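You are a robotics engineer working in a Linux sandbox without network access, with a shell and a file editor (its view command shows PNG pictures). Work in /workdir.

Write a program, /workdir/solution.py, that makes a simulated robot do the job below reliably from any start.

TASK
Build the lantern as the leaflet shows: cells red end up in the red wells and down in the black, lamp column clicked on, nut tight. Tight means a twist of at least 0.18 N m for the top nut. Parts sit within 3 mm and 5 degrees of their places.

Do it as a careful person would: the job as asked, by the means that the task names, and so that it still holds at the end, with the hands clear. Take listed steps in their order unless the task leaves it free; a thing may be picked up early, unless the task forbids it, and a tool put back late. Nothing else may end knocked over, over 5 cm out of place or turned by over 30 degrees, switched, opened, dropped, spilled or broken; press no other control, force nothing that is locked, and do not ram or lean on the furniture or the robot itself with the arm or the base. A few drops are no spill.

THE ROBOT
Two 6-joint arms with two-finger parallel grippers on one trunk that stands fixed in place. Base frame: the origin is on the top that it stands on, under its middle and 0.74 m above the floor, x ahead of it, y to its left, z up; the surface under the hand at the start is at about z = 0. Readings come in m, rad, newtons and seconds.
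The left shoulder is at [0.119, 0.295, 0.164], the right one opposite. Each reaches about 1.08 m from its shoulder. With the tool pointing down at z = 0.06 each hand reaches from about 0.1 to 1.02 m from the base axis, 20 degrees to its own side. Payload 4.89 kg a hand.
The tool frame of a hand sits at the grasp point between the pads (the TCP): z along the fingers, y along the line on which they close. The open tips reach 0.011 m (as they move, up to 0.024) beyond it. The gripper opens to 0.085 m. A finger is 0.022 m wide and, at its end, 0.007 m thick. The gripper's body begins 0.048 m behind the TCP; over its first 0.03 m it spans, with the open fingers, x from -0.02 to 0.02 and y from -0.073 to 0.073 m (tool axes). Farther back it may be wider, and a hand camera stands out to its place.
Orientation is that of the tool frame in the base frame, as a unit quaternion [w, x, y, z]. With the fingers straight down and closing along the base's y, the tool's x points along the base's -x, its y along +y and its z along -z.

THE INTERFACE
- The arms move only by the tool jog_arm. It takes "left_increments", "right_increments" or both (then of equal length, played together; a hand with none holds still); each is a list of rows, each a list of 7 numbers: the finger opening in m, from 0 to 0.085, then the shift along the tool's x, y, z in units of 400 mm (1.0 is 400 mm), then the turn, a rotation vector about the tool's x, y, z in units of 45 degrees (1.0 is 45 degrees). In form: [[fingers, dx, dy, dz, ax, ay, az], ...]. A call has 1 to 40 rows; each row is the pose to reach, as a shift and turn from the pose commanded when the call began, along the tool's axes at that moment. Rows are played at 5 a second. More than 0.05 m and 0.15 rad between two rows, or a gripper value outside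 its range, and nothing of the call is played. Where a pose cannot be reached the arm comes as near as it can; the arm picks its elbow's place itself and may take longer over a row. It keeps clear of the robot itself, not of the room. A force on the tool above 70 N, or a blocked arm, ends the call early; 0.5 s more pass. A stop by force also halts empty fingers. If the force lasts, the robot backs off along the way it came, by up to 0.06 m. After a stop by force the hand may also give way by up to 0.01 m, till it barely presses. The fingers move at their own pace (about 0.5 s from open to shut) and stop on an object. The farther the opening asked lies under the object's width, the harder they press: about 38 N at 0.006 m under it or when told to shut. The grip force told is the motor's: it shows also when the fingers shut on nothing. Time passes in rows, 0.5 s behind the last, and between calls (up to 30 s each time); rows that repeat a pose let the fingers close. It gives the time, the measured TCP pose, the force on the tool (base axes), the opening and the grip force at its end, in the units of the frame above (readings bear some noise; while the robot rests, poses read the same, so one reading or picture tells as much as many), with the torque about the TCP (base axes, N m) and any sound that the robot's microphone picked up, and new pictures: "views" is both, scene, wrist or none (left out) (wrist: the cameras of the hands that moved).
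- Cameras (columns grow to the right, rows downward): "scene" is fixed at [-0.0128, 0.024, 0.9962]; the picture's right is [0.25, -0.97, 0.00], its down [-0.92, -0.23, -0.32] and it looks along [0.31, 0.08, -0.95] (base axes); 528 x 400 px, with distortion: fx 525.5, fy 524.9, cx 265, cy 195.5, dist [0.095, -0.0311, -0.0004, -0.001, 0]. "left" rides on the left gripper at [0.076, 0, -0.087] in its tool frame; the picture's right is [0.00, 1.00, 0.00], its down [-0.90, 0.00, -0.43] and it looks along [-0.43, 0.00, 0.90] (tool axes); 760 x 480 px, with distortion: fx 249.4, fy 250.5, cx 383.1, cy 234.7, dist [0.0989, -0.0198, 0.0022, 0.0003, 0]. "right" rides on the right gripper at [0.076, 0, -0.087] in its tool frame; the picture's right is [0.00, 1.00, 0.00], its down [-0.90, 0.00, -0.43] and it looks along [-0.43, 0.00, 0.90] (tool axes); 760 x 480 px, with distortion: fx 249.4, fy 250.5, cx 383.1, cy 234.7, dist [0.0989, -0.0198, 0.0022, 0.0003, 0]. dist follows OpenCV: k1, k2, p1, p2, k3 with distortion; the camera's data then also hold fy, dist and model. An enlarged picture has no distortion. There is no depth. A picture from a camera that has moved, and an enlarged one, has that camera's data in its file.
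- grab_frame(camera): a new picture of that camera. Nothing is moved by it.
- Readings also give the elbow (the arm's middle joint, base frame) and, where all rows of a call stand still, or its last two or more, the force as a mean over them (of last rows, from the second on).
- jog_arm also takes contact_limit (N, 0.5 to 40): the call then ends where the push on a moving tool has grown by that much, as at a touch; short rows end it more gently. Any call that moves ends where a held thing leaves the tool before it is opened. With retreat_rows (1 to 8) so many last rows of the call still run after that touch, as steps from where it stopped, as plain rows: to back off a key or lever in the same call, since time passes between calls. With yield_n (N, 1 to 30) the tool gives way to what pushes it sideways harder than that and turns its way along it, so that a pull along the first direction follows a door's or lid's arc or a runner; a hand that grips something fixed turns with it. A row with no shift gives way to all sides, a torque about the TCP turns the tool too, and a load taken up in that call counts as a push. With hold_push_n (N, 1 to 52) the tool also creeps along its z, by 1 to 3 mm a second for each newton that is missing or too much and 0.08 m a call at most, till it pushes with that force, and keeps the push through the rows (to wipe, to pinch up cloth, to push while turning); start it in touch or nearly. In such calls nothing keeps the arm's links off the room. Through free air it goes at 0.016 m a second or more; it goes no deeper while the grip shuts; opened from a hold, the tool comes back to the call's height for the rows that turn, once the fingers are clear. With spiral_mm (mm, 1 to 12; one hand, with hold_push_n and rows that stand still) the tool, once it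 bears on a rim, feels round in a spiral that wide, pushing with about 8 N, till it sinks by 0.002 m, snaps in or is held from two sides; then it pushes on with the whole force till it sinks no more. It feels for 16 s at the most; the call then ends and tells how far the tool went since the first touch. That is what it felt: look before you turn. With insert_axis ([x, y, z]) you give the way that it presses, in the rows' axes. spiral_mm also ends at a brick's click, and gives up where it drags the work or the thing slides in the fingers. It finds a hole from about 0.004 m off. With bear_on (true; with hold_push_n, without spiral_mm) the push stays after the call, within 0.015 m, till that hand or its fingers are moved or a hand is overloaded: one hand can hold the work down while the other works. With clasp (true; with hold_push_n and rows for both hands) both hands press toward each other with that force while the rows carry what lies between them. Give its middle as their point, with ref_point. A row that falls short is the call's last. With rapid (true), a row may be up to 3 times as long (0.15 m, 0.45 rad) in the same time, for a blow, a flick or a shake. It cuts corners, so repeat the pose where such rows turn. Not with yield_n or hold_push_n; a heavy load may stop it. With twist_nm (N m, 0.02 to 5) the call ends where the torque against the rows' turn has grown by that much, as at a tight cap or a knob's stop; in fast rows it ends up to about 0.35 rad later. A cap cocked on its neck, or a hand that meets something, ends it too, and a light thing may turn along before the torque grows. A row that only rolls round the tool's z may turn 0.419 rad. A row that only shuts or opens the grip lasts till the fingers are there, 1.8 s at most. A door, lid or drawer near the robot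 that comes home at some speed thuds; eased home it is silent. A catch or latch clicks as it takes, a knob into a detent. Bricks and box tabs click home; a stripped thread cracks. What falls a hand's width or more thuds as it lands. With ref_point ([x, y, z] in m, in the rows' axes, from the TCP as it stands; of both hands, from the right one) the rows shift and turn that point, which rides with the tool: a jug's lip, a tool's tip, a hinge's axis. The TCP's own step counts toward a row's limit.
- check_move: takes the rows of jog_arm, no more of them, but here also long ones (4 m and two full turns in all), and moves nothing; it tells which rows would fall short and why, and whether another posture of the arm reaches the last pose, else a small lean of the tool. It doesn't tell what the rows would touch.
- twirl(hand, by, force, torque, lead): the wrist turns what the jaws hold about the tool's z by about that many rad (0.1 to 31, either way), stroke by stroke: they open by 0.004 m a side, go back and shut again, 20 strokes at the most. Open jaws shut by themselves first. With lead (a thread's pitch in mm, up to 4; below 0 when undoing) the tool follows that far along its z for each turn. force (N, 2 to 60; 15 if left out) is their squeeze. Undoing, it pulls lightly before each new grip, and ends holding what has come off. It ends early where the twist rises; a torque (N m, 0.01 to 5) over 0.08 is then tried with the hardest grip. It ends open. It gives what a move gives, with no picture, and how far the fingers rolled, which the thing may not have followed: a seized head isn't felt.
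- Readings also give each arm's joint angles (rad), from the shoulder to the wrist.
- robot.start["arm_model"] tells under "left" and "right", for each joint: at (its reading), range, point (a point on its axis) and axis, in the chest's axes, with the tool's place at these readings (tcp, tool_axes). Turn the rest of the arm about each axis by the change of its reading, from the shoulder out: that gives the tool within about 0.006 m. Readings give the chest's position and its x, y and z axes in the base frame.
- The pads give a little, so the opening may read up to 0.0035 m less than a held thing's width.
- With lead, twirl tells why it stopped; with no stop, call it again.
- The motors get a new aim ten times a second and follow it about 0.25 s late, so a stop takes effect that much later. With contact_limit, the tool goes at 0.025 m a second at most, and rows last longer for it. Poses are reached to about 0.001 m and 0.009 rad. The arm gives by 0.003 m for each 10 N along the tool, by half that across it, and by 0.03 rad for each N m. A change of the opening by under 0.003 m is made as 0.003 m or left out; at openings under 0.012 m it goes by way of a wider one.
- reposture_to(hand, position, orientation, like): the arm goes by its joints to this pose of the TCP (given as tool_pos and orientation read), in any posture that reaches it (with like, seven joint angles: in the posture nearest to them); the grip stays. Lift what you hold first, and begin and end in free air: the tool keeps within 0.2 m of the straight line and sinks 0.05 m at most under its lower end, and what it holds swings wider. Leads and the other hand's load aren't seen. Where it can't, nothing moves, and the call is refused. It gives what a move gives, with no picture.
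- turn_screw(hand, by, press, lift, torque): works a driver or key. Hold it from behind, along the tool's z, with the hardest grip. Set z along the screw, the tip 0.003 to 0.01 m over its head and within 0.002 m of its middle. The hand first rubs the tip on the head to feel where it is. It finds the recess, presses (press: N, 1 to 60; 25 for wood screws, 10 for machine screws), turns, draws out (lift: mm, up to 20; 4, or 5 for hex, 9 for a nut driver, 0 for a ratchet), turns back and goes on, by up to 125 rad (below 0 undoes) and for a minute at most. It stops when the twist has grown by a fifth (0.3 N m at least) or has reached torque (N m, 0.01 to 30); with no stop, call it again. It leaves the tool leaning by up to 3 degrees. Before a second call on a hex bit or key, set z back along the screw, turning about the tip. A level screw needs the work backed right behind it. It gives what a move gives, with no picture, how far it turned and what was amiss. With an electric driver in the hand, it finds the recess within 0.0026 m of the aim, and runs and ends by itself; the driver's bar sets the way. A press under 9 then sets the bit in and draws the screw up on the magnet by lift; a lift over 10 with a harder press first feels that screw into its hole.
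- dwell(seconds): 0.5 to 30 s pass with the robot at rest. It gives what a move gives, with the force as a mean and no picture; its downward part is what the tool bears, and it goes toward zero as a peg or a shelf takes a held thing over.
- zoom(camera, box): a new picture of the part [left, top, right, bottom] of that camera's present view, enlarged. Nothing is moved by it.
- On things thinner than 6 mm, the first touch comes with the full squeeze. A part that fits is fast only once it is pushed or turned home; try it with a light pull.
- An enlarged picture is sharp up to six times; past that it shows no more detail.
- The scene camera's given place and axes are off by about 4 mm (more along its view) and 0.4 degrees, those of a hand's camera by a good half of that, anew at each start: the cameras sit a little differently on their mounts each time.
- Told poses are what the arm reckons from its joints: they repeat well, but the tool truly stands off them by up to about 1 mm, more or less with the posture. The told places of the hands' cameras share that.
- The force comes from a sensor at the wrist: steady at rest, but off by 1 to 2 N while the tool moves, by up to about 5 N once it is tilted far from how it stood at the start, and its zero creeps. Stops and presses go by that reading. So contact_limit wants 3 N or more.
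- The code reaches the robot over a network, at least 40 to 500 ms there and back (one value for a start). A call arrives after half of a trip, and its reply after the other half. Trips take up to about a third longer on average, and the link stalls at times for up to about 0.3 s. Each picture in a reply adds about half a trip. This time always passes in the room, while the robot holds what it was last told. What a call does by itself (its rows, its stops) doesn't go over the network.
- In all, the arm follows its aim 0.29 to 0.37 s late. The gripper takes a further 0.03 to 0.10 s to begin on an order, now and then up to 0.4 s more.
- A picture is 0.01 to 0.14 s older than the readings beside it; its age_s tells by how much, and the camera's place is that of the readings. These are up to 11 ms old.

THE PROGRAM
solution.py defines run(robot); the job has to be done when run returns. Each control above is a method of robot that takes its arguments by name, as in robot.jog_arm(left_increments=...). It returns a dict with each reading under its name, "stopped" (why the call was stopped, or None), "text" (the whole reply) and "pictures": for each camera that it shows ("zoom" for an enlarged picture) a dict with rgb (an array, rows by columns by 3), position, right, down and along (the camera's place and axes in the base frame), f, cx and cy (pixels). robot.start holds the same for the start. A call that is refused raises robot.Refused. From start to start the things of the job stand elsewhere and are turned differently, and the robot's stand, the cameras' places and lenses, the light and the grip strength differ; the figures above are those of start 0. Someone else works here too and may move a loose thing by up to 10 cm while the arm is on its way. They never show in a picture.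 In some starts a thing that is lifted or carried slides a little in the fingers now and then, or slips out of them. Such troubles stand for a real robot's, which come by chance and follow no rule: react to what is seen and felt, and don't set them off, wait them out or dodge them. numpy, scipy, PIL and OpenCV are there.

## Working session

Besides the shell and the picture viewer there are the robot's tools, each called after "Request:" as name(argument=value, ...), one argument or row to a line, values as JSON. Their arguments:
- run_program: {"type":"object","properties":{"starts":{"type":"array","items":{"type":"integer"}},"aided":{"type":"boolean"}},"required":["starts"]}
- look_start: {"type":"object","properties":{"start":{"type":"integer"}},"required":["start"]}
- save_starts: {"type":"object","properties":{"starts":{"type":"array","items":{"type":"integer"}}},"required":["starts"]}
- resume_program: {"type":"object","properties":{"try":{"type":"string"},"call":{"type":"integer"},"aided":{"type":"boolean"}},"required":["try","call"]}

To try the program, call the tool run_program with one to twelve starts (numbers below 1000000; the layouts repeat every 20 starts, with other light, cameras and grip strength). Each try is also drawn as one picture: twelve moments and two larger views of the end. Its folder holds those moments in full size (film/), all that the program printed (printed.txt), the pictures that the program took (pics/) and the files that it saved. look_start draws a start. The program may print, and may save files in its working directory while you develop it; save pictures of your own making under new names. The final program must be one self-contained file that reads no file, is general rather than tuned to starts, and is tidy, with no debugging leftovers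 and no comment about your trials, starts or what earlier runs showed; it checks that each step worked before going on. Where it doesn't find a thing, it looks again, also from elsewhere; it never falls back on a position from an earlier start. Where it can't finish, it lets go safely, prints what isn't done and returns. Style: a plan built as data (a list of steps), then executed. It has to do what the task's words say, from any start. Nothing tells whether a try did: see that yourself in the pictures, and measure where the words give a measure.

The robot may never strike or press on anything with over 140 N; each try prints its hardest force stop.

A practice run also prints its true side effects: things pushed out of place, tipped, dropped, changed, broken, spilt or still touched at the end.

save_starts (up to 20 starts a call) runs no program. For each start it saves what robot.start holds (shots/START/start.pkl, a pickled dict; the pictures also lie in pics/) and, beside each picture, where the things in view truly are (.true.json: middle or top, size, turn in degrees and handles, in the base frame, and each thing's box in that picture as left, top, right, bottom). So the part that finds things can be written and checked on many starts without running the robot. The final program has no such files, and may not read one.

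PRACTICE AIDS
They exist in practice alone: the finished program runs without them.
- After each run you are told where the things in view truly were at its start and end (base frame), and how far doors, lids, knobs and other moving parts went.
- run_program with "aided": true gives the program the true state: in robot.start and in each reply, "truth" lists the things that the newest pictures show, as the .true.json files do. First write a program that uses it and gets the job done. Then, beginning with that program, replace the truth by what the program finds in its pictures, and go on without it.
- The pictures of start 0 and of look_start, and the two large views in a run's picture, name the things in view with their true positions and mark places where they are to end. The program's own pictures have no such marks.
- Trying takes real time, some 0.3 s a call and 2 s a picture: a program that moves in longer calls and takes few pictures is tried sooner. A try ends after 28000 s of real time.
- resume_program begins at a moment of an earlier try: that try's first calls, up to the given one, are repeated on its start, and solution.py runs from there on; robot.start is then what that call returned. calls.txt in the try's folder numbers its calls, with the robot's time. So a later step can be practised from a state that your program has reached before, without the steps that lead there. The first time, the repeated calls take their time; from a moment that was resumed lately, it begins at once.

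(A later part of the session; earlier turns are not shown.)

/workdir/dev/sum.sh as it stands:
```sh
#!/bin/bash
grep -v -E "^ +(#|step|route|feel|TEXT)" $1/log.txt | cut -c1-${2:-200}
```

```bash
cd /workdir && sed -n '/#60 t\|pic#60 /,/start_over/p' runs/022_start7/log.txt | grep -v "^ *step" | cut -c1-170 | head -60; grep -c . runs/022_start7/log.txt; dev/sum.sh runs/022_start7 130 | grep -B3 "first red" | head; grep calibrate runs/022_start7/log.txt | cut -c1-150; grep TRUTH runs/022_start7/log.txt | head -3 | cut -c1-200
```

```text
  check_load right pic#60 share 0.78 off[-0.39 -1.75  0.54] rot[ 1.66  0.15 -0.07] cpu0.3
      #61 t107 jog_arm r x1  p[362.3  -0.6  97.5] F[-0.4  0.1 -1.2] T[ 3. -5. -1.] gap25.7/19.9  
      #62 t108 jog_arm r x9 {'contact_limit': 4.0} p[363.1  -0.6  91.4] F[ 0.2  0.4 -1.7] T[ 8. -9. -2.] gap25.7/19.0 stopped in row 4 (right hand): touch 
    feel right False [363.1    7.09  32.67] tilt[ 0.04 -0.13] cpu0.0
      #63 t109 jog_arm r x1  p[363.1  -0.9  91.1] F[-1.1  0.9  7.6] T[16.  2.  1.] gap25.7/20.0  
      #64 t110 jog_arm r x1  p[362.7  -1.2  89. ] F[-0.9 -0.1 13.2] T[10.  3.  1.] gap25.7/19.8  
      #65 t111 jog_arm r x1  p[362.6  -0.2  87.3] F[-2.  -1.3 16.3] T[6. 9. 5.] gap25.7/20.3  
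      #66 t112 jog_arm r x1  p[362.7  -0.3  85.6] F[-2.1 -0.4 17. ] T[8. 6. 4.] gap25.7/19.9  
      #67 t113 jog_arm r x1  p[362.3  -0.5  84. ] F[-1.7 -0.4 17.2] T[11.  3.  4.] gap25.7/19.6  
      #68 t114 jog_arm r x1  p[362.7  -0.9  82. ] F[-2.7 -0.2 17. ] T[11. -1.  1.] gap25.7/20.5  
      #69 t115 jog_arm r x1  p[362.5  -1.1  79.9] F[-1.5 -0.2 16.9] T[ 15. -11.  -1.] gap25.7/19.7  
      #70 t116 jog_arm r x1  p[362.5  -1.1  78.1] F[-1.5  0.4 16.8] T[  9. -16.  -2.] gap25.7/19.8  
      #71 t116 jog_arm r x1  p[362.5  -0.7  75.7] F[-1.2  0.4 16.4] T[12. -5.  1.] gap25.7/20.1  
      #72 t118 jog_arm r x1  p[362.5  -0.8  73.8] F[-0.6 -0.2 16.1] T[21. -6.  2.] gap25.7/19.3  
      #73 t118 jog_arm r x1  p[362.7  -0.7  71.6] F[-0.1  0.3 16.1] T[16. -7.  2.] gap25.7/19.4  
      #74 t119 jog_arm r x1  p[362.5  -0.8  69.5] F[-0.7 -0.4 16.1] T[ 20. -11.  -3.] gap25.7/20.6  
      #75 t120 jog_arm r x1  p[362.6  -0.8  67.4] F[-1.  -0.2 16.7] T[ 16. -10.  -2.] gap25.7/20.0  
      #76 t121 jog_arm r x1  p[362.9  -0.7  64.8] F[-1.   0.3 15.6] T[ 12. -12.   0.] gap25.7/19.5  
      #77 t122 jog_arm r x1  p[362.3  -1.4  65.1] F[-0.6  1.8 -3.3] T[  4. -23.  -9.] gap25.7/19.3  
  sink right 0.033 23 64.7 [362.37   6.36   6.38] tilt[-0.01 -0.21] cpu0.0
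let_go right
      #78 t124 jog_arm r x2  p[362.4  -1.3  66. ] F[-0.8  0.9 -0.6] T[-6. -9. -2.] gap32.9/0.1  
      #79 t125 jog_arm r x2  p[362.3  -1.2  89.9] F[-0.3  0.1 -1.3] T[ 9. -4. -1.] gap32.9/0.0  
      #80 t126 jog_arm r x2  p[362.3  -1.1  90.1] F[-0.4 -0.1  0.3] T[ 1.  8. 10.] gap25.7/32.4  
      #81 t127 jog_arm r x1  p[362.2   3.6  90. ] F[ 0.1 -5.9  3.7] T[-7.  9.  4.] gap25.7/32.8  
      #82 t128 jog_arm r x1  p[361.8   5.6  89.7] F[-1.8 -6.8  6.6] T[-10.   4.   2.] gap25.7/33.3  
      #83 t129 jog_arm r x1  p[362.    7.3  88.7] F[-5.6 -3.6 17.8] T[ 1.  5. -1.] gap25.7/32.9  
      #84 t130 jog_arm r x1  p[361.9   8.1  85.4] F[-6.8 -0.8 21.8] T[ 8. 20. -3.] gap25.7/32.8  
      #85 t131 jog_arm r x1  p[361.5   7.8  83.1] F[-6.3  0.1 24.1] T[16. 25. -1.] gap25.7/32.8  
      #86 t132 jog_arm r x1  p[361.4   8.1  83. ] F[-3.1 -7.4  8.6] T[ 1.  8. -1.] gap25.7/32.6  
  sink right 0.006 45 83.0 None cpu0.0
press_home right cell foot 6.3 cpu0.0
      #87 t134 jog_arm r x8  p[361.    9.6 228.4] F[-0.9  0.5 -5.8] T[ -5. -14.  -5.] gap25.7/33.0  
PRINT cell into the first red well, red end up: the cell is -5.7 mm off its seat
start_over
568
calibrate right [-3.21  2.62 -2.6 ] level 0.11 [349.95  31.88   0.  ] tilt[0. 0.] cpu0.9
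route right 1 legs cpu0.0
   TRUTH n base[349.  33.][  0. 181.]t0y70.0
STATE 41 cell into the first red well, red end up
--
let_go right
  sink right 0.006 45 83.0 None cpu0.0
press_home right cell foot 6.3 cpu0.0
PRINT cell into the first red well, red end up: the cell is -5.7 mm off its seat
--
STATE 15 calibrate the left camera
calibrate left [ 1.94  0.44 -1.11] level -0.32 [349.34  32.87   0.  ] tilt[0. 0.] cpu0.9
STATE 28 calibrate the right camera
calibrate right [-3.21  2.62 -2.6 ] level 0.11 [349.95  31.88   0.  ] tilt[0. 0.] cpu0.9
   TRUTH n base[349.  33.][  0. 181.]t0y70.0
   TRUTH n base[349.  33.][  0. 181.]t0y70.0
   TRUTH n base[349.  33.][  0. 181.]t0y70.0
```

```bash
cd /workdir && sed -n '/pic#79 /,/start_over/p' runs/022_start6/log.txt | cut -c1-170 | head -120 | awk 'NR<=44'
```

```text
  check_load right pic#79 share 0.72 off[0.31 0.23 0.14] rot[ 0.57 -0.15  0.15] cpu0.3
      #80 t158 jog_arm r x1  p[206.8  59.6  97.9] F[ 1.3  0.5 -1.1] T[-4. 17.  5.] gap25.5/20.5  
         step[-0.88  0.27 -4.67] err[-0.62  0.33 -0.23] aerr[-0.15 -0.04 -0.1 ]
      #81 t158 jog_arm r x1  p[206.8  59.5  97.7] F[ 1.2  0.7 -1.3] T[-6. 16.  6.] gap25.5/20.3  
         step[ 0.62 -0.33  0.23] err[-0.62  0.23 -0.43] aerr[-0.15 -0.04 -0.1 ]
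      #82 t160 jog_arm r x1  p[208.   58.7  98.6] F[ 0.9  1.1 -1.8] T[-11.  13.   7.] gap25.5/20.1  
         step[ 0.62 -0.23  0.43] err[ 0.58 -0.57  0.47] aerr[ 0.35 -0.   -0.17]
      #83 t161 jog_arm r x1  p[207.5  59.4  98.1] F[ 1.4  0.8 -1.1] T[-8. 20.  8.] gap25.5/20.9  
         step[-0.58  0.57 -0.47] err[ 0.08  0.13 -0.03] aerr[-0.13  0.41  0.34]
      #84 t162 jog_arm r x1  p[207.4  59.4  97.9] F[ 0.8  1.  -1.1] T[-10.  14.   7.] gap25.5/20.6  
         step[-0.08 -0.13  0.03] err[-0.02  0.13 -0.23] aerr[-0.09 -0.18 -0.13]
      #85 t163 jog_arm r x9 {'contact_limit': 4.0} p[207.3  59.4  91.3] F[ 1.6  1.5 -2. ] T[-7. 21. 11.] gap25.5/20.4 stopped in row 4 (right hand): touch 
         step[  0.     0.   -32.75] err[-0.1   0.   26.15] aerr[ 0.15  0.06 -0.01]
    feel right False [201.85  64.98  32.17] tilt[-0.12 -0.06] cpu0.0
      #86 t164 jog_arm r x1  p[207.5  59.4  91.2] F[-0.5 -1.7  9.5] T[-11.  28.   7.] gap25.5/18.2  
         step[ 0.11 -0.07 -5.  ] err[0.09 0.07 4.9 ] aerr[-0.02  0.25  0.04]
      #87 t165 jog_arm r x1  p[207.8  59.6  89.2] F[-1.8 -2.5 14.7] T[-7. 32. 11.] gap25.5/17.6  
         step[-0.11 -0.19 -3.8 ] err[0.41 0.39 1.8 ] aerr[0.21 0.15 0.1 ]
      #88 t166 jog_arm r x1  p[207.8  59.3  88.3] F[-1.6 -1.2 16.9] T[ 5. 26.  8.] gap25.5/18.8  
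         step[-0.36 -0.36 -2.5 ] err[0.36 0.06 1.6 ] aerr[ 0.21 -0.09 -0.05]
      #89 t167 jog_arm r x1  p[207.1  59.4  85.8] F[-1.1 -1.3 17.2] T[-4. 28. 13.] gap25.5/18.2  
         step[-0.36 -0.1  -1.95] err[-0.34  0.2  -0.55] aerr[-0.02 -0.11  0.09]
      #90 t168 jog_arm r x1  p[207.9  58.8  83.5] F[-1.8 -1.4 17.8] T[-3. 31. 11.] gap25.5/18.1  
         step[ 0.15 -0.17 -1.88] err[ 0.65 -0.43 -0.42] aerr[0.04 0.1  0.01]
      #91 t169 jog_arm r x1  p[207.6  58.9  82.1] F[-0.4 -1.8 17.4] T[-4. 26. 11.] gap25.5/17.9  
         step[-0.43  0.24 -1.73] err[ 0.13 -0.14  0.33] aerr[-0.15 -0.06  0.01]
      #92 t170 jog_arm r x1  p[207.4  58.9  80.1] F[ 0.  -2.  17.2] T[-4. 28. 15.] gap25.5/18.5  
         step[-0.17  0.16 -1.83] err[-0.03 -0.16 -0.17] aerr[ 0.1  -0.04 -0.02]
      #93 t171 jog_arm r x1  p[207.3  59.1  78.3] F[-0.1 -2.2 17. ] T[-4. 26. 14.] gap25.5/19.0  
         step[-0.02  0.15 -1.88] err[-0.08  0.05  0.07] aerr[0. 0. 0.]
      #94 t172 jog_arm r x1  p[207.1  59.2  77. ] F[ 0.5 -2.3 17.3] T[-1. 32. 14.] gap25.5/17.9  
         step[ 0.05  0.01 -1.92] err[-0.25  0.09  0.63] aerr[0. 0. 0.]
      #95 t173 jog_arm r x1  p[207.4  59.2  74.5] F[-2.1 -2.2 17.7] T[-9. 33. 13.] gap25.5/18.1  
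         step[ 0.21 -0.07 -1.85] err[ 0.09  0.07 -0.65] aerr[-0.21  0.09  0.05]
      #96 t174 jog_arm r x1  p[206.9  59.4  73. ] F[-0.2 -2.2 16.9] T[-2. 26. 14.] gap25.5/17.8  
         step[-0.09 -0.06 -1.75] err[-0.41  0.26  0.25] aerr[ 0.08 -0.03 -0.13]
      #97 t175 jog_arm r x1  p[207.5  59.1  70.5] F[-2.7 -0.3 16.9] T[ 2. 36. 12.] gap25.5/18.6  
         step[ 0.32 -0.2  -1.95] err[ 0.28 -0.1  -0.55] aerr[0.21 0.15 0.1 ]
      #98 t176 jog_arm r x1  p[207.6  59.   68.5] F[-2.3 -3.  16.3] T[-1. 34. 14.] gap25.5/18.1  
         step[-0.19  0.07 -1.95] err[ 0.29 -0.17 -0.05] aerr[-0.29 -0.12  0.03]
      #99 t177 jog_arm r x1  p[207.2  59.1  66.8] F[ 0.2 -2.5 15.6] T[ 0. 35. 17.] gap25.5/18.0  
         step[-0.24  0.05 -2.1 ] err[-0.16  0.05  0.4 ] aerr[ 0.21 -0.09 -0.05]
      #100 t178 jog_arm r x1  p[207.3  59.4  64.2] F[-2.9 -2.9 16.4] T[-6. 32. 15.] gap25.5/17.9  
         step[ 0.13 -0.01 -2.27] err[-0.03  0.31 -0.33] aerr[-0.1   0.04  0.02]
```

```bash
cd /workdir && for r in runs/017_start0 runs/021_start2 runs/021_start4 runs/022_start*; do echo $r $(grep -o "gap[0-9.]*/[0-9.]*" $r/log.txt | sed 's/gap//' | awk -F/ '$2>5{k=int($1+0.5); n[k]++; s[k]+=$2; if($2>m[k])m[k]=$2; if(!(k in l)||$2<l[k])l[k]=$2} END{for(k in n) if(n[k]>3) printf "%s:%.0f(%.0f-%.0f) ", k, s[k]/n[k], l[k], m[k]}'); done; grep -n "gap25.[0-9]/" runs/022_start7/log.txt | head -8 | cut -c1-150;  grep -n "gap25.[0-9]/" runs/022_start6/log.txt | awk 'NR%12==1' | cut -c1-150 | head -30
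```

```text
runs/017_start0 0:29(27-31) 22:37(36-37) 26:37(36-38) 29:37(36-37) 30:37(37-38) 32:37(37-38) 40:37(36-38) 56:37(36-38)
runs/021_start2 0:35(32-36) 22:44(44-45) 26:44(43-45) 31:43(42-44) 40:44(44-44) 58:44(43-44)
runs/021_start4 0:28(26-30) 21:23(23-24) 26:24(22-26) 32:26(26-26) 38:22(22-22) 39:22(22-22) 58:22(22-23)
runs/022_start1 0:31(30-33) 21:28(27-28) 26:31(30-32) 29:24(23-24) 32:35(34-36) 39:24(24-24) 58:31(31-32)
runs/022_start3 0:29(27-31) 22:37(36-37) 26:37(36-38) 29:36(35-37) 30:37(35-38) 31:36(35-37) 38:33(33-34) 58:37(36-37)
runs/022_start5 0:28(26-30) 6:6(6-6) 22:29(29-30) 26:29(28-30) 29:22(21-22) 30:29(28-30) 32:33(32-33) 40:29(29-30) 58:29(28-29)
runs/022_start6 0:22(20-25) 26:24(17-30)
runs/022_start7 0:25(23-27) 26:23(19-33)
runs/022_start9 0:25(22-27) 21:32(32-33) 26:32(31-33) 29:32(30-33) 30:32(31-33) 32:32(32-33) 38:32(32-32) 58:32(31-32)
79:      #49 t92 jog_arm r x2  p[260.9 218.5  65.3] F[ 0.  -0.7 -1. ] T[17. -3.  3.] gap25.7/19.9  
80:      #50 t94 jog_arm r x3  p[261.  218.5  86.1] F[-0.5 -0.2 -2.1] T[12. -8. -3.] gap25.7/19.1  
84:      #51 t99 jog_arm r x22  p[363.4  -3.4 256.1] F[-0.5  0.3 -2. ] T[ 4. -4. -2.] gap25.7/20.0  
88:      #54 t100 jog_arm r x1  p[362.1  -2.9 257.9] F[-0.2  0.3 -2. ] T[ 6. -2. -1.] gap25.7/19.4  
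90:      #55 t102 jog_arm r x6  p[363.   -2.2 138.3] F[ 0.  -0.1 -1.4] T[7. 1. 1.] gap25.7/19.8  
94:      #58 t104 jog_arm r x1  p[363.4  -1.3 138. ] F[ 0.   0.1 -1.2] T[ 1. -1.  2.] gap25.7/19.5  
96:      #59 t105 jog_arm r x2  p[362.2  -0.5 103.1] F[-0.7  0.1 -0.9] T[ 1. -9. -4.] gap25.7/19.5  
99:      #61 t107 jog_arm r x1  p[362.3  -0.6  97.5] F[-0.4  0.1 -1.2] T[ 3. -5. -1.] gap25.7/19.9  
101:      #68 t142 jog_arm r x2  p[207.6 327.6  65.2] F[ 0.8 -0.1  0.1] T[1. 8. 2.] gap25.5/20.4  
131:      #85 t163 jog_arm r x9 {'contact_limit': 4.0} p[207.3  59.4  91.3] F[ 1.6  1.5 -2. ] T[-7. 21. 11.] gap25.5/20.4 stopped in row 4 (right hand
156:      #97 t175 jog_arm r x1  p[207.5  59.1  70.5] F[-2.7 -0.3 16.9] T[ 2. 36. 12.] gap25.5/18.6  
186:      #111 t192 jog_arm r x8  p[198.4  67.6 226.5] F[ 1.1  0.9 -6.3] T[-13.  12.   6.] gap25.5/29.3  
239:      #145 t251 jog_arm r x1  p[208.1  56.4  84.5] F[2.1 0.9 5.1] T[-4. 12.  7.] gap25.5/18.0  
264:      #157 t264 jog_arm r x1  p[208.7  57.3  61.5] F[ 3.6  2.2 -0.1] T[-2.  6.  7.] gap25.5/17.7  
295:      #171 t280 jog_arm r x1  p[201.4  63.4  90.7] F[-3.9 -1.4 13.7] T[ 5. 31. 13.] gap25.5/29.5  
325:      #183 t293 jog_arm r x1  p[201.8  63.3  90.5] F[-1.5 -1.4 13.1] T[ 2. 36. 10.] gap25.5/30.0  
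355:      #195 t306 jog_arm r x1  p[201.4  64.   90.5] F[ 0.9 -1.2 11.8] T[14. 30.  5.] gap25.5/29.9  
385:      #207 t319 jog_arm r x1  p[201.2  63.7  90.5] F[-1.1 -1.5 12.6] T[10. 33. 12.] gap25.5/29.8  
415:      #219 t332 jog_arm r x1  p[201.6  63.7  90.6] F[-0.9 -1.5 12.9] T[11. 33. 12.] gap25.5/29.6  
466:      #243 t366 jog_arm r x1  p[148.7 104.8 258.2] F[ 0.5 -0.8 -0.2] T[16.  3.  1.] gap25.5/19.9  
494:      #258 t381 jog_arm r x1  p[148.5 105.6  88.1] F[ 1.3 -2.3 17.9] T[12. -6.  2.] gap25.5/20.5  
518:      #270 t393 jog_arm r x1  p[148.2 105.   71.1] F[ 2.7 -0.5 19.9] T[ 15. -19.   6.] gap25.5/20.4  
```

```bash
cd /workdir && for r in 3 5 9; do echo == $r; sed -n '/STATE.*nut run/,$p' runs/022_start$r/log.txt | grep -v -E "^ *(step|route)" | sed -n '/set_in/,$p' | cut -c1-250 | sed 's/jog_arm //; s/^ *//' | awk '/TEXT/{print substr($0,1,260);next} {print substr($0,1,125)}' | tail -n +8 | head -75; done | head -150
```

```text
== 3
#498 t780 l x1  p[365.    4.2 213.8] F[-0.3  0.3  0.1] T[-4. -4.  2.] gap29.9/37.0  
#499 t781 l x1  p[364.1   4.9 212.7] F[-0.3 -0.1  0.3] T[ 2. -5.  2.] gap29.9/37.4  
#500 t782 l x1  p[365.1   5.2 213.5] F[-0.8 -0.5  0.2] T[  7. -14.   2.] gap29.9/37.7  
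#501 t783 l x1  p[364.7   4.4 212.3] F[-0.5  0.4  0.5] T[-6. -7.  3.] gap29.9/37.3  
#502 t784 l x1  p[363.8   5.2 213.4] F[ 0.   0.4 -0.2] T[-6. -1.  1.] gap29.9/38.0  
#503 t786 l x6 {'contact_limit': 4.0} p[364.5   4.8 206.7] F[-0.9  0.5  0. ] T[ -6. -10.   0.] gap29.9/37.4 stopped in row 4 
feel left False [364.32   3.94 177.59] tilt[-0.25 -0.03] cpu0.0
#504 t787 l x1  p[364.2   5.  206.5] F[ 0.2 -0.5  0.1] T[-3. -9.  1.] gap29.9/37.7  
#505 t788 l x4 {'contact_limit': 4.0} p[364.9   4.6 203.1] F[-0.1 -0.3  0.6] T[ -4. -11.   1.] gap29.9/36.9 stopped in row 3 
feel left False [364.72   3.74 173.99] tilt[-0.25 -0.03] cpu0.0
#506 t789 l x1  p[364.8   4.7 203.1] F[ 0.7 -1.4  4.6] T[ -9. -14.   3.] gap29.9/37.2  
#507 t790 l x1  p[364.7   4.7 203.1] F[2.8 1.5 9.3] T[-7.  0.  0.] gap29.9/37.3  
#508 t791 l x1  p[364.5   4.8 203.2] F[ 1.4 -1.3 -0.2] T[-23. -11.   3.] gap29.9/36.8  
sink left 0.022 8 203.1 [364.33   3.81 174.09] tilt[-0.27  0.22] cpu0.0
#509 t856 twirl l x0 {'hand': 'left', 'by': 18.84955592153876, 'lead': 1.0, 'torque': 0.08} p[363.8   5.4 198.5] F[-0.3 -0.3 
TEXT ['fingers rolled: 18.326', 'strokes: 7']
#510 t919 twirl l x0 {'hand': 'left', 'by': 18.84955592153876, 'lead': 1.0, 'torque': 0.08} p[363.6   5.2 195.5] F[-0.6 -0.1 
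TEXT ['fingers rolled: 15.708', 'strokes: 6']
#511 t953 twirl l x0 {'hand': 'left', 'by': 18.84955592153876, 'lead': 1.0, 'torque': 0.08} p[363.7   5.3 195. ] F[-0.3 -0.2 
TEXT ['fingers rolled: 3.543', 'strokes: 4', 'stopped: the twist at the wrist rose to the torque asked for']
#512 t954 l x2  p[363.5   5.5 217.6] F[-0.9  0.  -0.7] T[  0. -13.  -1.] gap44.7/0.1  
#513 t956 l x2  p[363.6   5.4 217.5] F[-0.9  0.2 -0.5] T[ -3. -13.   0.] gap9.6/0.1  
#514 t957 l x1  p[364.2   4.5 214.4] F[-0.4 -0.1 -0.2] T[ 1. -5.  1.] gap9.6/0.1  
#515 t958 l x4 {'contact_limit': 4.0} p[364.6   4.5 207.5] F[0.1 0.  0.9] T[-4.  0.  1.] gap9.6/0.2 stopped in row 4 (left ha
feel left False None cpu0.0
#516 t960 l x1  p[364.5   4.5 207.4] F[-0.7  0.6  5. ] T[-1.  4.  2.] gap9.6/0.0  
#517 t961 l x1  p[364.5   4.4 207.4] F[-1.4  1.6  9.4] T[-2. 12.  1.] gap9.3/0.0  
#518 t962 l x1  p[364.5   4.4 207.5] F[-0.5  0.2  1. ] T[-3. -5.  2.] gap9.6/0.1  
sink left 0.014 8 207.4 None cpu0.0
press_home left nut foot 167.9 cpu0.0
#519 t963 l x3  p[364.1   4.5 257.6] F[-0.4  0.1 -0.4] T[-3. -4.  0.] gap9.6/0.1  
TRUTH n base[364.   6.][  0. 181.]t0y74.0 | n cell[378. -20.][12. 62.]t0y-145.0 | n cell[350.  31.][12. 62.]t0y164.0 | n cell
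STATE 520 nut tight
#521 t965 l x2  p[364.1   4.5 257.4] F[ 0.1  0.2 -0.5] T[-4.  2. -1.] gap39.7/0.1  
#522 t966 l x1  p[364.    4.3 228.4] F[-0.6 -0.1  0. ] T[-1. -8.  1.] gap39.7/0.0  
check_base left 0.012 pic#523 share 0.50 [362.81   4.64   0.  ] tilt[0. 0.] yaw -61.7 cpu0.1
#524 t968 l x1  p[363.3   3.7 228.3] F[-0.5  0.6  0.2] T[-10.  -7.   2.] gap39.7/0.0  
#525 t969 l x1  p[362.5   4.6 229.6] F[-0.5  0.3  0.2] T[-4. -7.  1.] gap39.7/0.2  
#526 t971 l x9 {'contact_limit': 4.0} p[363.1   5.3 197.1] F[-0.5 -0.5  0.5] T[ 8. -6.  2.] gap39.7/0.1  
feel left True None cpu0.0
#527 t973 l x4  p[362.8   5.5 197. ] F[-0.4 -0.1 -0.2] T[ 1. -6.  0.] gap39.7/0.0  
#528 t975 l x2  p[362.9   5.9 197.3] F[-0.1  0.8  0. ] T[-7. -3.  0.] gap29.6/37.0  
#529 t976 l x1  p[362.9   5.8 197.3] F[-0.3  3.8 10. ] T[2. 5. 0.] gap29.6/37.1  
#530 t977 l x1  p[362.9   5.8 197.3] F[-3.3  2.7 14.6] T[ 4. -1.  2.] gap29.6/37.5  
#531 t979 l x2  p[362.9   5.9 197.2] F[-3.3  2.6 14.5] T[ 8.  5. 11.] gap29.6/37.5  
#532 t980 l x2  p[363.    5.9 197.2] F[-3.2  3.  14.9] T[-1. 14. 14.] gap29.6/37.0  
#533 t981 l x2  p[363.1   5.9 197.2] F[-3.3  2.9 14.1] T[-1.  5. 18.] gap29.6/37.2  
#534 t982 l x2  p[363.2   6.  197.2] F[-3.2  3.6 15.2] T[-1. 13. 23.] gap29.6/37.4  
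#535 t984 l x2  p[363.3   5.9 197.2] F[-1.5  5.2 14.2] T[ 3. -6. 21.] gap29.6/37.0  
#536 t985 l x2  p[363.4   5.9 197.1] F[-1.7  4.9 14.1] T[ 3.  9. 20.] gap29.6/36.8  
#537 t986 l x2  p[363.4   5.9 197.1] F[ 0.1  1.8 13.5] T[  5. -14.  31.] gap29.6/37.3  
#538 t987 l x1  p[363.7   5.4 196.9] F[1.1 1.8 0.8] T[ -2. -20.  11.] gap29.6/37.5  
#539 t989 l x2  p[362.8   4.9 196.9] F[-0.1  0.2 -0.1] T[-3.  0.  2.] gap39.7/0.1  
#540 t990 l x3  p[362.5   5.5 247.4] F[ 0.  -0.3 -0.5] T[ 5.  1. -1.] gap39.7/0.0  
TRUTH n base[364.   5.][  0. 181.]t0y73.0 | n cell[378. -20.][12. 62.]t0y-146.0 | n cell[351.  31.][12. 62.]t0y163.0 | n cell
STATE 541 hands clear
#542 t994 l x11  p[279.3 197.4 625.1] F[-0.8  0.  -0.5] T[ -1. -11.   1.] gap39.7/0.1  
TRUTH n base[364.   5.][  0. 181.]t0y73.0 | n cell[378. -20.][12. 62.]t0y-146.0 | n cell[351.  31.][12. 62.]t0y163.0 | n cell
STATE 543 end
== 5
#485 t877 r x1  p[231.8  50.3 213.4] F[-0.8  1.5  0.7] T[-20. -17.   0.] gap30.0/29.7  
#486 t878 r x1  p[230.5  49.9 213.7] F[-1.   1.8  0.9] T[-26. -16.   0.] gap30.0/29.2  
#487 t880 r x1  p[231.9  49.5 213.4] F[-1.3  2.   1.1] T[-27. -21.   1.] gap30.0/28.3  
#488 t881 r x1  p[231.4  50.5 213.4] F[-0.8  1.2  1.2] T[-15. -13.   0.] gap30.0/28.8  
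#489 t882 r x1  p[230.5  50.2 213.2] F[-0.6  1.8  1.1] T[-25. -12.  -1.] gap30.0/28.7  
#490 t884 r x6 {'contact_limit': 4.0} p[231.8  50.2 203.9] F[0.5 1.9 2.2] T[-13. -15.  -2.] gap30.0/29.2 stopped in row 5 (ri
feel right False [231.85  49.71 174.39] tilt[ 0.2  -0.03] cpu0.0
#491 t886 r x1  p[231.7  50.2 203.9] F[1.6 2.3 6.3] T[-17. -16.  -3.] gap30.0/29.1  
#492 t887 r x1  p[231.7  50.2 203.9] F[ 0.6  1.  10.5] T[-15. -21.  -1.] gap30.0/28.8  
#493 t888 r x1  p[231.5  50.  204. ] F[1.8 2.6 1.8] T[ -9. -18.  -1.] gap30.0/28.8  
sink right 0.022 8 204.4 [231.6   49.54 174.49] tilt[ 0.1  -0.09] cpu0.0
#494 t958 twirl r x0 {'hand': 'right', 'by': 18.84955592153876, 'lead': 1.0, 'torque': 0.08} p[230.6  49.  200.1] F[-0.5  1.4
TEXT ['fingers rolled: 18.5', 'strokes: 7']
#495 t1027 twirl r x0 {'hand': 'right', 'by': 18.84955592153876, 'lead': 1.0, 'torque': 0.08} p[230.8  49.  197.6] F[-1.1  1.
TEXT ['fingers rolled: 15.708', 'strokes: 6']
#496 t1062 twirl r x0 {'hand': 'right', 'by': 18.84955592153876, 'lead': 1.0, 'torque': 0.08} p[230.6  48.6 196.9] F[-1.1  1.
TEXT ['fingers rolled: 3.159', 'strokes: 4', 'stopped: the twist at the wrist rose to the torque asked for']
#497 t1064 r x2  p[230.5  48.7 217. ] F[-1.3  1.6  0.8] T[-20. -19.  -2.] gap44.7/0.0  
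#498 t1066 r x2  p[230.4  48.6 217. ] F[-1.2  1.8  0.8] T[-23. -16.  -2.] gap9.5/0.1  
#499 t1067 r x1  p[230.7  46.3 213.9] F[-1.5  1.6  1.4] T[-22. -19.   0.] gap9.5/0.1  
#500 t1069 r x4 {'contact_limit': 4.0} p[230.4  46.1 207.2] F[-1.5  1.8  2.6] T[-19. -28.   1.] gap9.5/0.1 stopped in row 4 (
feel right False None cpu0.0
#501 t1070 r x1  p[230.2  46.5 207.1] F[-0.9 -1.3  6.8] T[-20. -26.  -3.] gap10.0/0.2  
#502 t1072 r x1  p[230.4  46.4 207.1] F[-2.8 -0.9 12.2] T[-20. -33.   0.] gap9.5/0.2  
#503 t1073 r x1  p[230.4  46.4 207.2] F[-1.3  1.7  2.7] T[-22. -22.   1.] gap9.5/0.0  
sink right 0.014 8 207.6 None cpu0.0
press_home right nut foot 168.0 cpu0.0
#504 t1075 r x3  p[230.5  46.7 257. ] F[-0.9  1.5  0.6] T[-19. -15.   0.] gap9.5/0.1  
TRUTH n base[231.  49.][  0. 181.]t0y-176.0 | n cell[212.  27.][12. 62.]t0y135.0 | n cell[253.  29.][12. 63.]t178y110.0 | n c
STATE 505 nut tight
#506 t1077 r x2  p[230.5  46.7 256.8] F[-0.7  1.5  0.4] T[-20. -11.   0.] gap39.5/0.1  
#507 t1078 r x1  p[231.1  49.4 228.6] F[-0.7  2.2  1.9] T[-26. -11.   1.] gap39.5/0.0  
check_base right 0.012 pic#508 share 0.77 [230.25  48.47   0.  ] tilt[0. 0.] yaw 48.2 cpu0.0
#509 t1080 r x1  p[230.1  48.9 227.9] F[-0.2  1.6  1.9] T[-18.  -6.   3.] gap39.5/0.0  
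#510 t1083 r x8 {'contact_limit': 4.0} p[230.3  48.7 197.2] F[-0.7  1.5  1.9] T[-17. -10.   1.] gap39.5/0.1  
feel right True None cpu0.0
#511 t1085 r x4  p[230.4  48.6 197. ] F[-0.9  1.7  1.9] T[-22. -16.  -1.] gap39.5/0.0  
#512 t1087 r x2  p[230.4  48.6 197.1] F[-0.6  1.2  1.7] T[-15. -10.  -2.] gap29.5/29.0  
#513 t1088 r x1  p[230.4  48.6 197.1] F[-1.8 -0.7 12.1] T[-23.  -5.   0.] gap29.5/28.7  
#514 t1090 r x1  p[230.4  48.6 197.1] F[-2.4 -2.3 16.6] T[-22.   1.   2.] gap29.5/28.6  
#515 t1091 r x2  p[230.4  48.7 197. ] F[-3.  -1.8 15.9] T[-25.  -7.  12.] gap29.5/29.3  
#516 t1093 r x2  p[230.4  48.7 197. ] F[-2.8 -1.9 16.6] T[-31.  -7.  18.] gap29.5/29.5  
#517 t1094 r x2  p[230.4  48.6 196.9] F[-4.2  0.5 15.9] T[-16.  -6.  19.] gap29.5/28.7  
#518 t1096 r x2  p[230.3  48.7 196.7] F[-1.9  3.1 13.2] T[-16. -24.  17.] gap29.5/29.4  
#519 t1097 r x2  p[230.4  48.7 196.7] F[-4.2  1.1 13.8] T[-18. -13.  26.] gap29.5/29.6  
#520 t1099 r x2  p[230.2  48.4 196.5] F[-3.8  1.5 13.3] T[-22. -14.  29.] gap29.5/29.2  
#521 t1100 r x2  p[230.2  48.4 196.3] F[-3.5  1.6 12.6] T[-10.  -8.  30.] gap29.5/29.2  
#522 t1102 r x1  p[230.6  48.  196.4] F[-1.3  2.7  0.8] T[ 6. -7. -1.] gap29.5/29.4  
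#523 t1105 r x2  p[230.8  48.5 197.1] F[-1.5  1.1  1.1] T[-12. -24.  -2.] gap39.5/0.1  
#524 t1107 r x3  p[229.9  48.  247.1] F[-1.2  1.4  1. ] T[-16. -20.  -1.] gap39.5/0.1  
TRUTH n base[231.  48.][  0. 181.]t0y-177.0 | n cell[212.  27.][12. 62.]t0y134.0 | n cell[253.  29.][12. 63.]t178y109.0 | n c
STATE 525 hands clear
#526 t1111 r x12  p[ 278.  -196.5  625.7] F[-0.7  1.8  1.3] T[-25. -12.   1.] gap39.5/0.0  
TRUTH n base[231.  48.][  0. 181.]t0y-177.0 | n cell[212.  27.][12. 62.]t0y134.0 | n cell[253.  29.][12. 63.]t178y109.0 | n c
STATE 527 end
== 9
#455 t708 l x1  p[187.7 -69.2 213.1] F[0.  0.4 0.8] T[-8. -1.  0.] gap28.8/32.2  
#456 t709 l x1  p[188.5 -67.8 213.1] F[-0.8  0.5  0.5] T[ -8. -11.  -1.] gap28.8/32.2  
#457 t710 l x1  p[188.7 -68.9 213.1] F[-0.4  0.7  0.6] T[-10.  -7.   0.] gap28.8/32.4  
#458 t711 l x1  p[187.5 -68.1 213.6] F[-0.6  0.3  0.7] T[-6. -9.  1.] gap28.8/32.1  
#459 t712 l x1  p[188.6 -68.7 213.6] F[-0.4  0.6  0.7] T[-8. -7.  1.] gap28.8/32.0  
#460 t714 l x6 {'contact_limit': 4.0} p[188.4 -68.9 209.8] F[-0.9  0.3  0.6] T[-8. -7.  1.] gap28.8/31.8 stopped in row 3 (le
feel left False [185.3  -70.2  180.61] tilt[ 0.28 -0.08] cpu0.0
#461 t715 l x1  p[187.9 -69.1 208.8] F[-2.9  0.1  3. ] T[-9. -1.  1.] gap28.8/32.0  
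#462 t716 l x1  p[187.5 -69.1 205.6] F[-1.9 -0.4  0.6] T[  1. -16.  -2.] gap28.8/31.8  
#463 t717 l x4 {'contact_limit': 4.0} p[187.6 -69.7 203.7] F[-3.2 -0.3  1.8] T[-10.  -3.   0.] gap28.8/31.8 stopped in row 3 
feel left False [184.42 -71.03 174.52] tilt[ 0.44 -0.04] cpu0.0
#464 t718 l x1  p[187.1 -69.4 203.8] F[-2.5 -2.2  5. ] T[-6. -8. -1.] gap28.8/31.9  
#465 t719 l x1  p[187.  -69.6 203.7] F[-2.9  2.1 10.8] T[-2. -6.  0.] gap28.8/32.0  
#466 t720 l x1  p[187.4 -69.  203.9] F[-1.9 -1.9  1.1] T[-17.  -3.   0.] gap28.8/32.5  
sink left 0.022 8 204.1 [184.24 -70.41 174.72] tilt[0.39 0.11] cpu0.0
#467 t788 twirl l x0 {'hand': 'left', 'by': 18.84955592153876, 'lead': 1.0, 'torque': 0.08} p[186.6 -69.1 199.5] F[-0.6  0.4 
TEXT ['fingers rolled: 18.326', 'strokes: 7']
#468 t853 twirl l x0 {'hand': 'left', 'by': 18.84955592153876, 'lead': 1.0, 'torque': 0.08} p[187.  -69.6 197.6] F[-1.   0.7 
TEXT ['fingers rolled: 15.708', 'strokes: 6']
#469 t887 twirl l x0 {'hand': 'left', 'by': 18.84955592153876, 'lead': 1.0, 'torque': 0.08} p[186.7 -67.8 196.5] F[-0.7  0.5 
TEXT ['fingers rolled: 3.508', 'strokes: 4', 'stopped: the twist at the wrist rose to the torque asked for']
#470 t889 l x2  p[186.5 -67.5 217.6] F[-0.4  0.6 -0.4] T[-8. -4. -1.] gap43.9/0.1  
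#471 t890 l x2  p[186.5 -67.5 217.6] F[-0.3  0.5 -0.3] T[-6. -3. -1.] gap8.4/0.0  
#472 t891 l x1  p[185.  -66.1 213.7] F[-1.2  0.5  0.3] T[ -7. -17.  -1.] gap8.4/0.1  
#473 t893 l x4 {'contact_limit': 4.0} p[184.7 -66.1 207.4] F[-0.4  0.5  1.2] T[-8. -8. -1.] gap8.4/0.0 stopped in row 4 (left
feel left False None cpu0.0
#474 t894 l x1  p[184.7 -66.1 207.3] F[-1.   1.7  5.5] T[-11.  -7.   0.] gap8.4/0.0  
#475 t895 l x1  p[184.6 -66.2 207.3] F[-1.6  2.9 10.2] T[-13.  -4.   0.] gap8.4/0.0  
#476 t896 l x1  p[184.7 -66.2 207.4] F[-0.1  0.9  1.2] T[-8. -8.  0.] gap8.4/0.1  
sink left 0.014 8 207.7 None cpu0.0
press_home left nut foot 168.2 cpu0.0
#477 t898 l x3  p[184.6 -66.1 257.4] F[-0.2  0.3  0.1] T[-2. -3. -3.] gap8.4/0.1  
TRUTH n base[186. -67.][  0. 181.]t0y-109.0 | n cell[212. -55.][12. 63.]t179y117.0 | n cell[160. -80.][12. 62.]t179y-64.0 | n
```

```bash
cd /workdir && sed -n '/STATE.*nut tight/,$p' runs/022_start9/log.txt | grep -v -E "^ *(step|route)" | sed 's/jog_arm //; s/^ *//' | cut -c1-110 | head -50; echo; dev/sum.sh runs/022_start9 200 | sed -n '/STATE.*nut run/,/sink/p'
```

```text
STATE 478 nut tight
#479 t900 l x2  p[184.6 -66.2 257.3] F[-0.3  0.1  0.1] T[ 0. -6. -3.] gap39.6/0.1  
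#480 t901 l x2  p[186.  -69.4 228.1] F[-0.7  0.7  0.7] T[-12. -10.  -1.] gap39.6/0.1  
check_base left 0.012 pic#481 share 0.64 [184.8  -67.51   0.  ] tilt[0. 0.] yaw -60.1 cpu0.1
#482 t903 l x1  p[184.2 -67.6 228.1] F[-0.6  0.6  0.3] T[-9. -9. -1.] gap39.6/0.0  
#483 t904 l x1  p[184.7 -67.5 227.9] F[-0.5  0.4  0.3] T[-6. -9. -1.] gap39.6/0.0  
#484 t906 l x8 {'contact_limit': 4.0} p[184.7 -68.1 197.5] F[-0.4  1.   0.7] T[-14.  -6.  -1.] gap39.6/0.0  
feel left True None cpu0.0
#485 t908 l x4  p[184.7 -68.1 197.4] F[-0.9  0.7  1. ] T[-11. -13.  -1.] gap39.6/0.0  
#486 t911 l x2  p[185.3 -67.8 197.3] F[-1.2  2.  -1.3] T[ -2. -10.  -1.] gap29.5/32.0  
#487 t912 l x1  p[185.5 -67.7 197.2] F[-1.5  4.4  4.3] T[-5. -2. -4.] gap29.5/31.9  
#488 t913 l x1  p[185.6 -67.6 197.1] F[-2.8  5.8 11.1] T[-9. -5. -4.] gap29.5/32.2  
#489 t914 l x1  p[185.3 -67.7 197.1] F[-1.3  6.6 13.3] T[ -5. -11.  -2.] gap29.5/32.1  
#490 t916 l x2  p[185.5 -67.4 196.9] F[-0.5  7.6 13.4] T[-3. -6.  8.] gap29.5/32.7  
#491 t917 l x2  p[185.8 -67.5 196.8] F[ 0.1  6.3 12.8] T[ 2. -8.  6.] gap29.5/32.2  
#492 t918 l x2  p[186.3 -67.7 196.4] F[ 0.1  6.3 12.4] T[  1. -10.   8.] gap29.5/31.7  
#493 t920 l x2  p[186.6 -67.5 195.9] F[ 2.   2.8 11.2] T[  2. -10.  14.] gap29.3/30.7  
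#494 t921 l x2  p[186.6 -67.6 195.7] F[ 3.6  3.5 10.3] T[ -7. -11.  14.] gap29.3/30.8  
#495 t922 l x2  p[186.8 -67.6 195.6] F[3.8 3.2 9.9] T[  5. -22.  14.] gap29.3/30.6  
#496 t923 l x2  p[186.8 -68.1 195.6] F[3.5 2.2 9. ] T[-17. -14.  16.] gap28.8/30.3  
#497 t925 l x2  p[186.8 -68.6 195.7] F[3.7 1.4 9.2] T[-20. -12.  16.] gap28.8/30.4  
#498 t926 l x1  p[185.4 -67.8 195.5] F[-0.1  0.  -2.1] T[ -4. -13.   0.] gap28.8/30.7  
#499 t928 l x2  p[185.5 -68.2 197.6] F[-0.8  0.7  0.7] T[-11. -11.  -2.] gap40.1/0.0  
#500 t931 l x9  p[184.9 -68.3 197.2] F[-0.5  0.8  0.2] T[-11.  -6.  -1.] gap40.1/0.1  
#501 t933 l x2  p[185.2 -68.  197.3] F[-0.5  1.   0. ] T[-10. -13.  -1.] gap29.5/31.7  
#502 t934 l x1  p[185.2 -68.  197.3] F[-1.5  2.9  9.4] T[-4. -9. -3.] gap29.5/32.0  
#503 t935 l x1  p[185.1 -68.1 197.3] F[ 0.4  5.5 14.4] T[-3. -9. -3.] gap29.5/31.5  
#504 t937 l x2  p[185.1 -67.9 197. ] F[-0.4  0.4 12.8] T[ -4. -12.   7.] gap29.3/30.7  
#505 t938 l x2  p[185.1 -67.9 196.5] F[-1.6  2.8 12.3] T[  6. -18.  16.] gap28.8/30.5  
#506 t939 l x2  p[184.9 -68.  196.3] F[ 0.4  4.5 11.4] T[ -2. -20.  24.] gap28.8/31.2  
#507 t941 l x2  p[185.1 -68.  196.1] F[-0.7  0.7 11.8] T[ -6. -16.  32.] gap29.3/31.2  
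#508 t942 l x1  p[184.9 -68.3 196.1] F[2.1 0.6 0.3] T[ -6. -29.   3.] gap29.3/30.8  
#509 t944 l x2  p[184.7 -68.2 197.3] F[-0.4  0.3  0.3] T[-6. -6.  0.] gap40.3/0.1  
#510 t945 l x3  p[184.6 -67.9 247.3] F[-0.6  0.6 -0.2] T[-9. -7. -3.] gap40.3/0.0  
TRUTH n base[184. -69.][  0. 181.]t0y-112.0 | n cell[211. -58.][12. 63.]t179y114.0 | n cell[158. -80.][12. 62.
STATE 511 hands clear
#512 t949 l x12  p[280.4 197.4 624.9] F[-1.2  1.  -0.2] T[-15. -17.   0.] gap40.3/0.0  
TRUTH n base[184. -69.][  0. 181.]t0y-112.0 | n cell[211. -58.][12. 63.]t179y114.0 | n cell[158. -80.][12. 62.
STATE 513 end

STATE 440 nut run down the thread
fetch nut
  pick left nut
    check_place left nut 0.015 pic#443 share 0.76 [328.57  83.66   6.29] tilt[-0. -0.] cpu0.1
    check_place left nut 0.004 pic#446 share 0.79 [328.37  83.51   6.26] tilt[ 0. -0.] cpu0.1
set_in left
  check_base left 0.012 pic#450 share 0.61 [185.27 -69.73   0.  ] tilt[0. 0.] yaw -60.1 cpu0.1
  check_load left pic#451 share 0.72 off[-0.35 -2.96 -0.62] rot[-0.25  0.25  0.28] cpu0.2
  check_load left pic#454 share 0.74 off[-0.39 -3.27  0.02] rot[-0.1   0.27  0.28] cpu0.2
  sink left 0.022 8 204.1 [184.24 -70.41 174.72] tilt[0.39 0.11] cpu0.0
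```

```bash
cd /workdir && echo "== 1"; dev/sum.sh runs/022_start1 200 | sed -n '/STATE.*hood on/,$p' | grep -v TRUTH | head -24; echo "== 3"; dev/sum.sh runs/022_start3 200 | sed -n '/STATE.*cover over/,/STATE.*lamp/p' | grep -v TRUTH;  echo "== 5"; dev/sum.sh runs/022_start5 200 | sed -n '/STATE.*hood on/,/STATE.*nut run/p' | grep -v TRUTH; grep -h "check_top" runs/022_start[1359]/log.txt | cut -c1-80
```

```text
== 1
STATE 413 hood on the globe
fetch hood
  pick left hood
    check_place left hood 0.015 pic#416 share 0.98 [ 361.36 -279.91    7.11] tilt[0. 0.] cpu0.1
    check_place left hood 0.004 pic#419 share 0.95 [ 361.35 -279.92    7.02] tilt[0. 0.] cpu0.1
set_in left
  check_base left 0.012 pic#423 share 0.58 [310.38 -73.26   0.  ] tilt[0. 0.] yaw -80.5 cpu0.0
   pic#424 share 0.25
    !! check_load the hood sits badly in the left hand
  !! set_in the hood sits badly in the left hand
PRINT hood on the globe: the hood sits badly in the left hand
start_over
  set_down left
    let_go left
  survey base [309. -74.  -0.] | hood [244.  61.   6.] | nut [329.  77.   6.] cpu5.0
fetch hood
  pick left hood
   pic#441 share 0.37
      !! check_place the hood is not where it was
    !! pick the hood is not where it was
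  !! fetch the hood is not where it was
PRINT hood on the globe: the hood is not where it was
start_over
  survey base [309. -74.  -0.] | hood [244.  61.   6.] | nut [329.  78.   6.] cpu5.1
== 3
STATE 292 cover over the cells
fetch cover
  pick left cover
    check_place left cover 0.015 pic#295 share 0.78 [ 286.3  -142.69    6.47] tilt[-0.  0.] cpu0.1
    check_place left cover 0.004 pic#298 share 0.64 [ 286.48 -142.88    6.56] tilt[-0.  0.] cpu0.1
set_in left
  check_base left 0.012 pic#302 share 0.93 [364.82   3.62   0.  ] tilt[0. 0.] yaw -61.2 cpu0.2
   pic#303 share 0.33
    !! check_load the cover sits badly in the left hand
  !! set_in the cover sits badly in the left hand
PRINT cover over the cells: the cover sits badly in the left hand
start_over
  set_down left
    let_go left
  survey base [365.   4.  -0.] | cover [ 286. -142.    6.] | hood [ 410. -180.    6.] | globe [ 284. -264.    6.] | nut [378. 178.   6.] | reflector [288. 163.   6.] | lamp column [378. 278.   6.] cpu
fetch cover
  pick left cover
    check_place left cover 0.015 pic#320 share 0.77 [ 286.06 -143.32    6.65] tilt[-0.  0.] cpu0.1
    check_place left cover 0.004 pic#323 share 0.63 [ 286.   -143.46    6.93] tilt[-0.  0.] cpu0.1
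set_in left
  check_base left 0.012 pic#327 share 0.93 [364.79   3.84   0.  ] tilt[0. 0.] yaw -61.2 cpu0.2
  check_load left pic#328 share 0.65 off[-0.5  -0.56 -0.69] rot[-0.17 -0.95  0.35] cpu0.3
  check_load left pic#331 share 0.67 off[-0.59 -0.55  0.07] rot[ 0.09 -1.22  0.35] cpu0.3
  sink left 0.125 23 96.5 [364.32   3.33  34.93] tilt[-0.28 -0.19] cpu0.0
let_go left
  sink left 0.013 25 112.2 None cpu0.0
press_home left cover foot 33.7 cpu0.0
STATE 349 lamp column clicked on
== 5
STATE 395 hood on the globe
fetch hood
  pick left hood
    check_place left hood 0.015 pic#398 share 0.93 [ 409.97 -140.23    7.21] tilt[ 0. -0.] cpu0.1
    check_place left hood 0.004 pic#401 share 0.93 [ 410.39 -140.54    7.22] tilt[ 0. -0.] cpu0.1
set_in left
   pic#406 share 0.39
    !! check_base the base is not where it was
  !! set_in the base is not where it was
PRINT hood on the globe: the base is not where it was
start_over
  set_down left
    let_go left
  survey base [230.  48.  -0.] | hood [ 288. -102.    6.] | nut [378. 234.   6.] cpu5.5
fetch hood
  pick left hood
    check_place left hood 0.015 pic#423 share 0.99 [ 289.71 -102.23    7.16] tilt[ 0. -0.] cpu0.1
    check_place left hood 0.004 pic#426 share 0.92 [ 289.67 -102.36    7.21] tilt[ 0.01 -0.  ] cpu0.1
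set_in left
  !! set_in the hood slipped out of the left hand
PRINT hood on the globe: the hood slipped out of the left hand
start_over
  survey base [230.  49.  -0.] | hood [ 298. -101.    6.] | nut [378. 234.   6.] cpu5.5
fetch hood
  pick left hood
    check_place left hood 0.015 pic#443 share 0.94 [ 299.45 -101.62    6.94] tilt[ 0. -0.] cpu0.1
    check_place left hood 0.004 pic#446 share 0.97 [ 299.67 -101.76    7.26] tilt[ 0. -0.] cpu0.1
set_in left
  check_base left 0.012 pic#450 share 0.51 [232.11  49.11   0.  ] tilt[0. 0.] yaw 48.2 cpu0.0
  check_load left pic#451 share 0.70 off[ 0.5  -0.26 -0.58] rot[ 0.01 -8.78  0.04] cpu0.3
  check_load left pic#454 share 0.71 off[ 0.27 -0.47  0.1 ] rot[ 0.03 -8.68  0.04] cpu0.2
  sink left 0.047 8 180.6 [231.97  48.83 138.24] tilt[-0.11  0.02] cpu0.0
let_go left
  sink left 0.013 8 193.7 None cpu0.0
press_home left hood foot 136.9 cpu0.0
STATE 468 nut run down the thread
check_top right cell pic#101 share 0.97 off [-0.04  0.28] cpu0.0
check_top right cell pic#151 share 0.97 off [ 0.25 -0.02] cpu0.0
check_top left cell pic#211 share 0.80 off [-0.6   0.08] cpu0.1
check_top left cell pic#277 share 0.82 off [0.55 0.19] cpu0.1
check_top right cell pic#109 share 0.96 off [0.04 0.17] cpu0.0
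check_top right cell pic#166 share 0.96 off [0.14 0.05] cpu0.0
check_top left cell pic#226 share 0.82 off [ 0.04 -0.01] cpu0.1
check_top left cell pic#291 share 0.78 off [-0.08 -0.59] cpu0.1
check_top left cell pic#89 share 0.97 off [-0.12 -0.29] cpu0.0
check_top right cell pic#145 share 0.97 off [0.05 0.39] cpu0.0
check_top right cell pic#202 share 0.80 off [ 0.65 -0.14] cpu0.1
check_top right cell pic#262 share 0.82 off [1.  0.4] cpu0.1
check_top right cell pic#87 share 0.97 off [-0.09 -0.16] cpu0.0
check_top right cell pic#139 share 0.97 off [-0.04  0.13] cpu0.1
check_top left cell pic#198 share 0.83 off [ 0.43 -0.76] cpu0.1
check_top left cell pic#260 share 0.83 off [ 0.23 -0.34] cpu0.1
```

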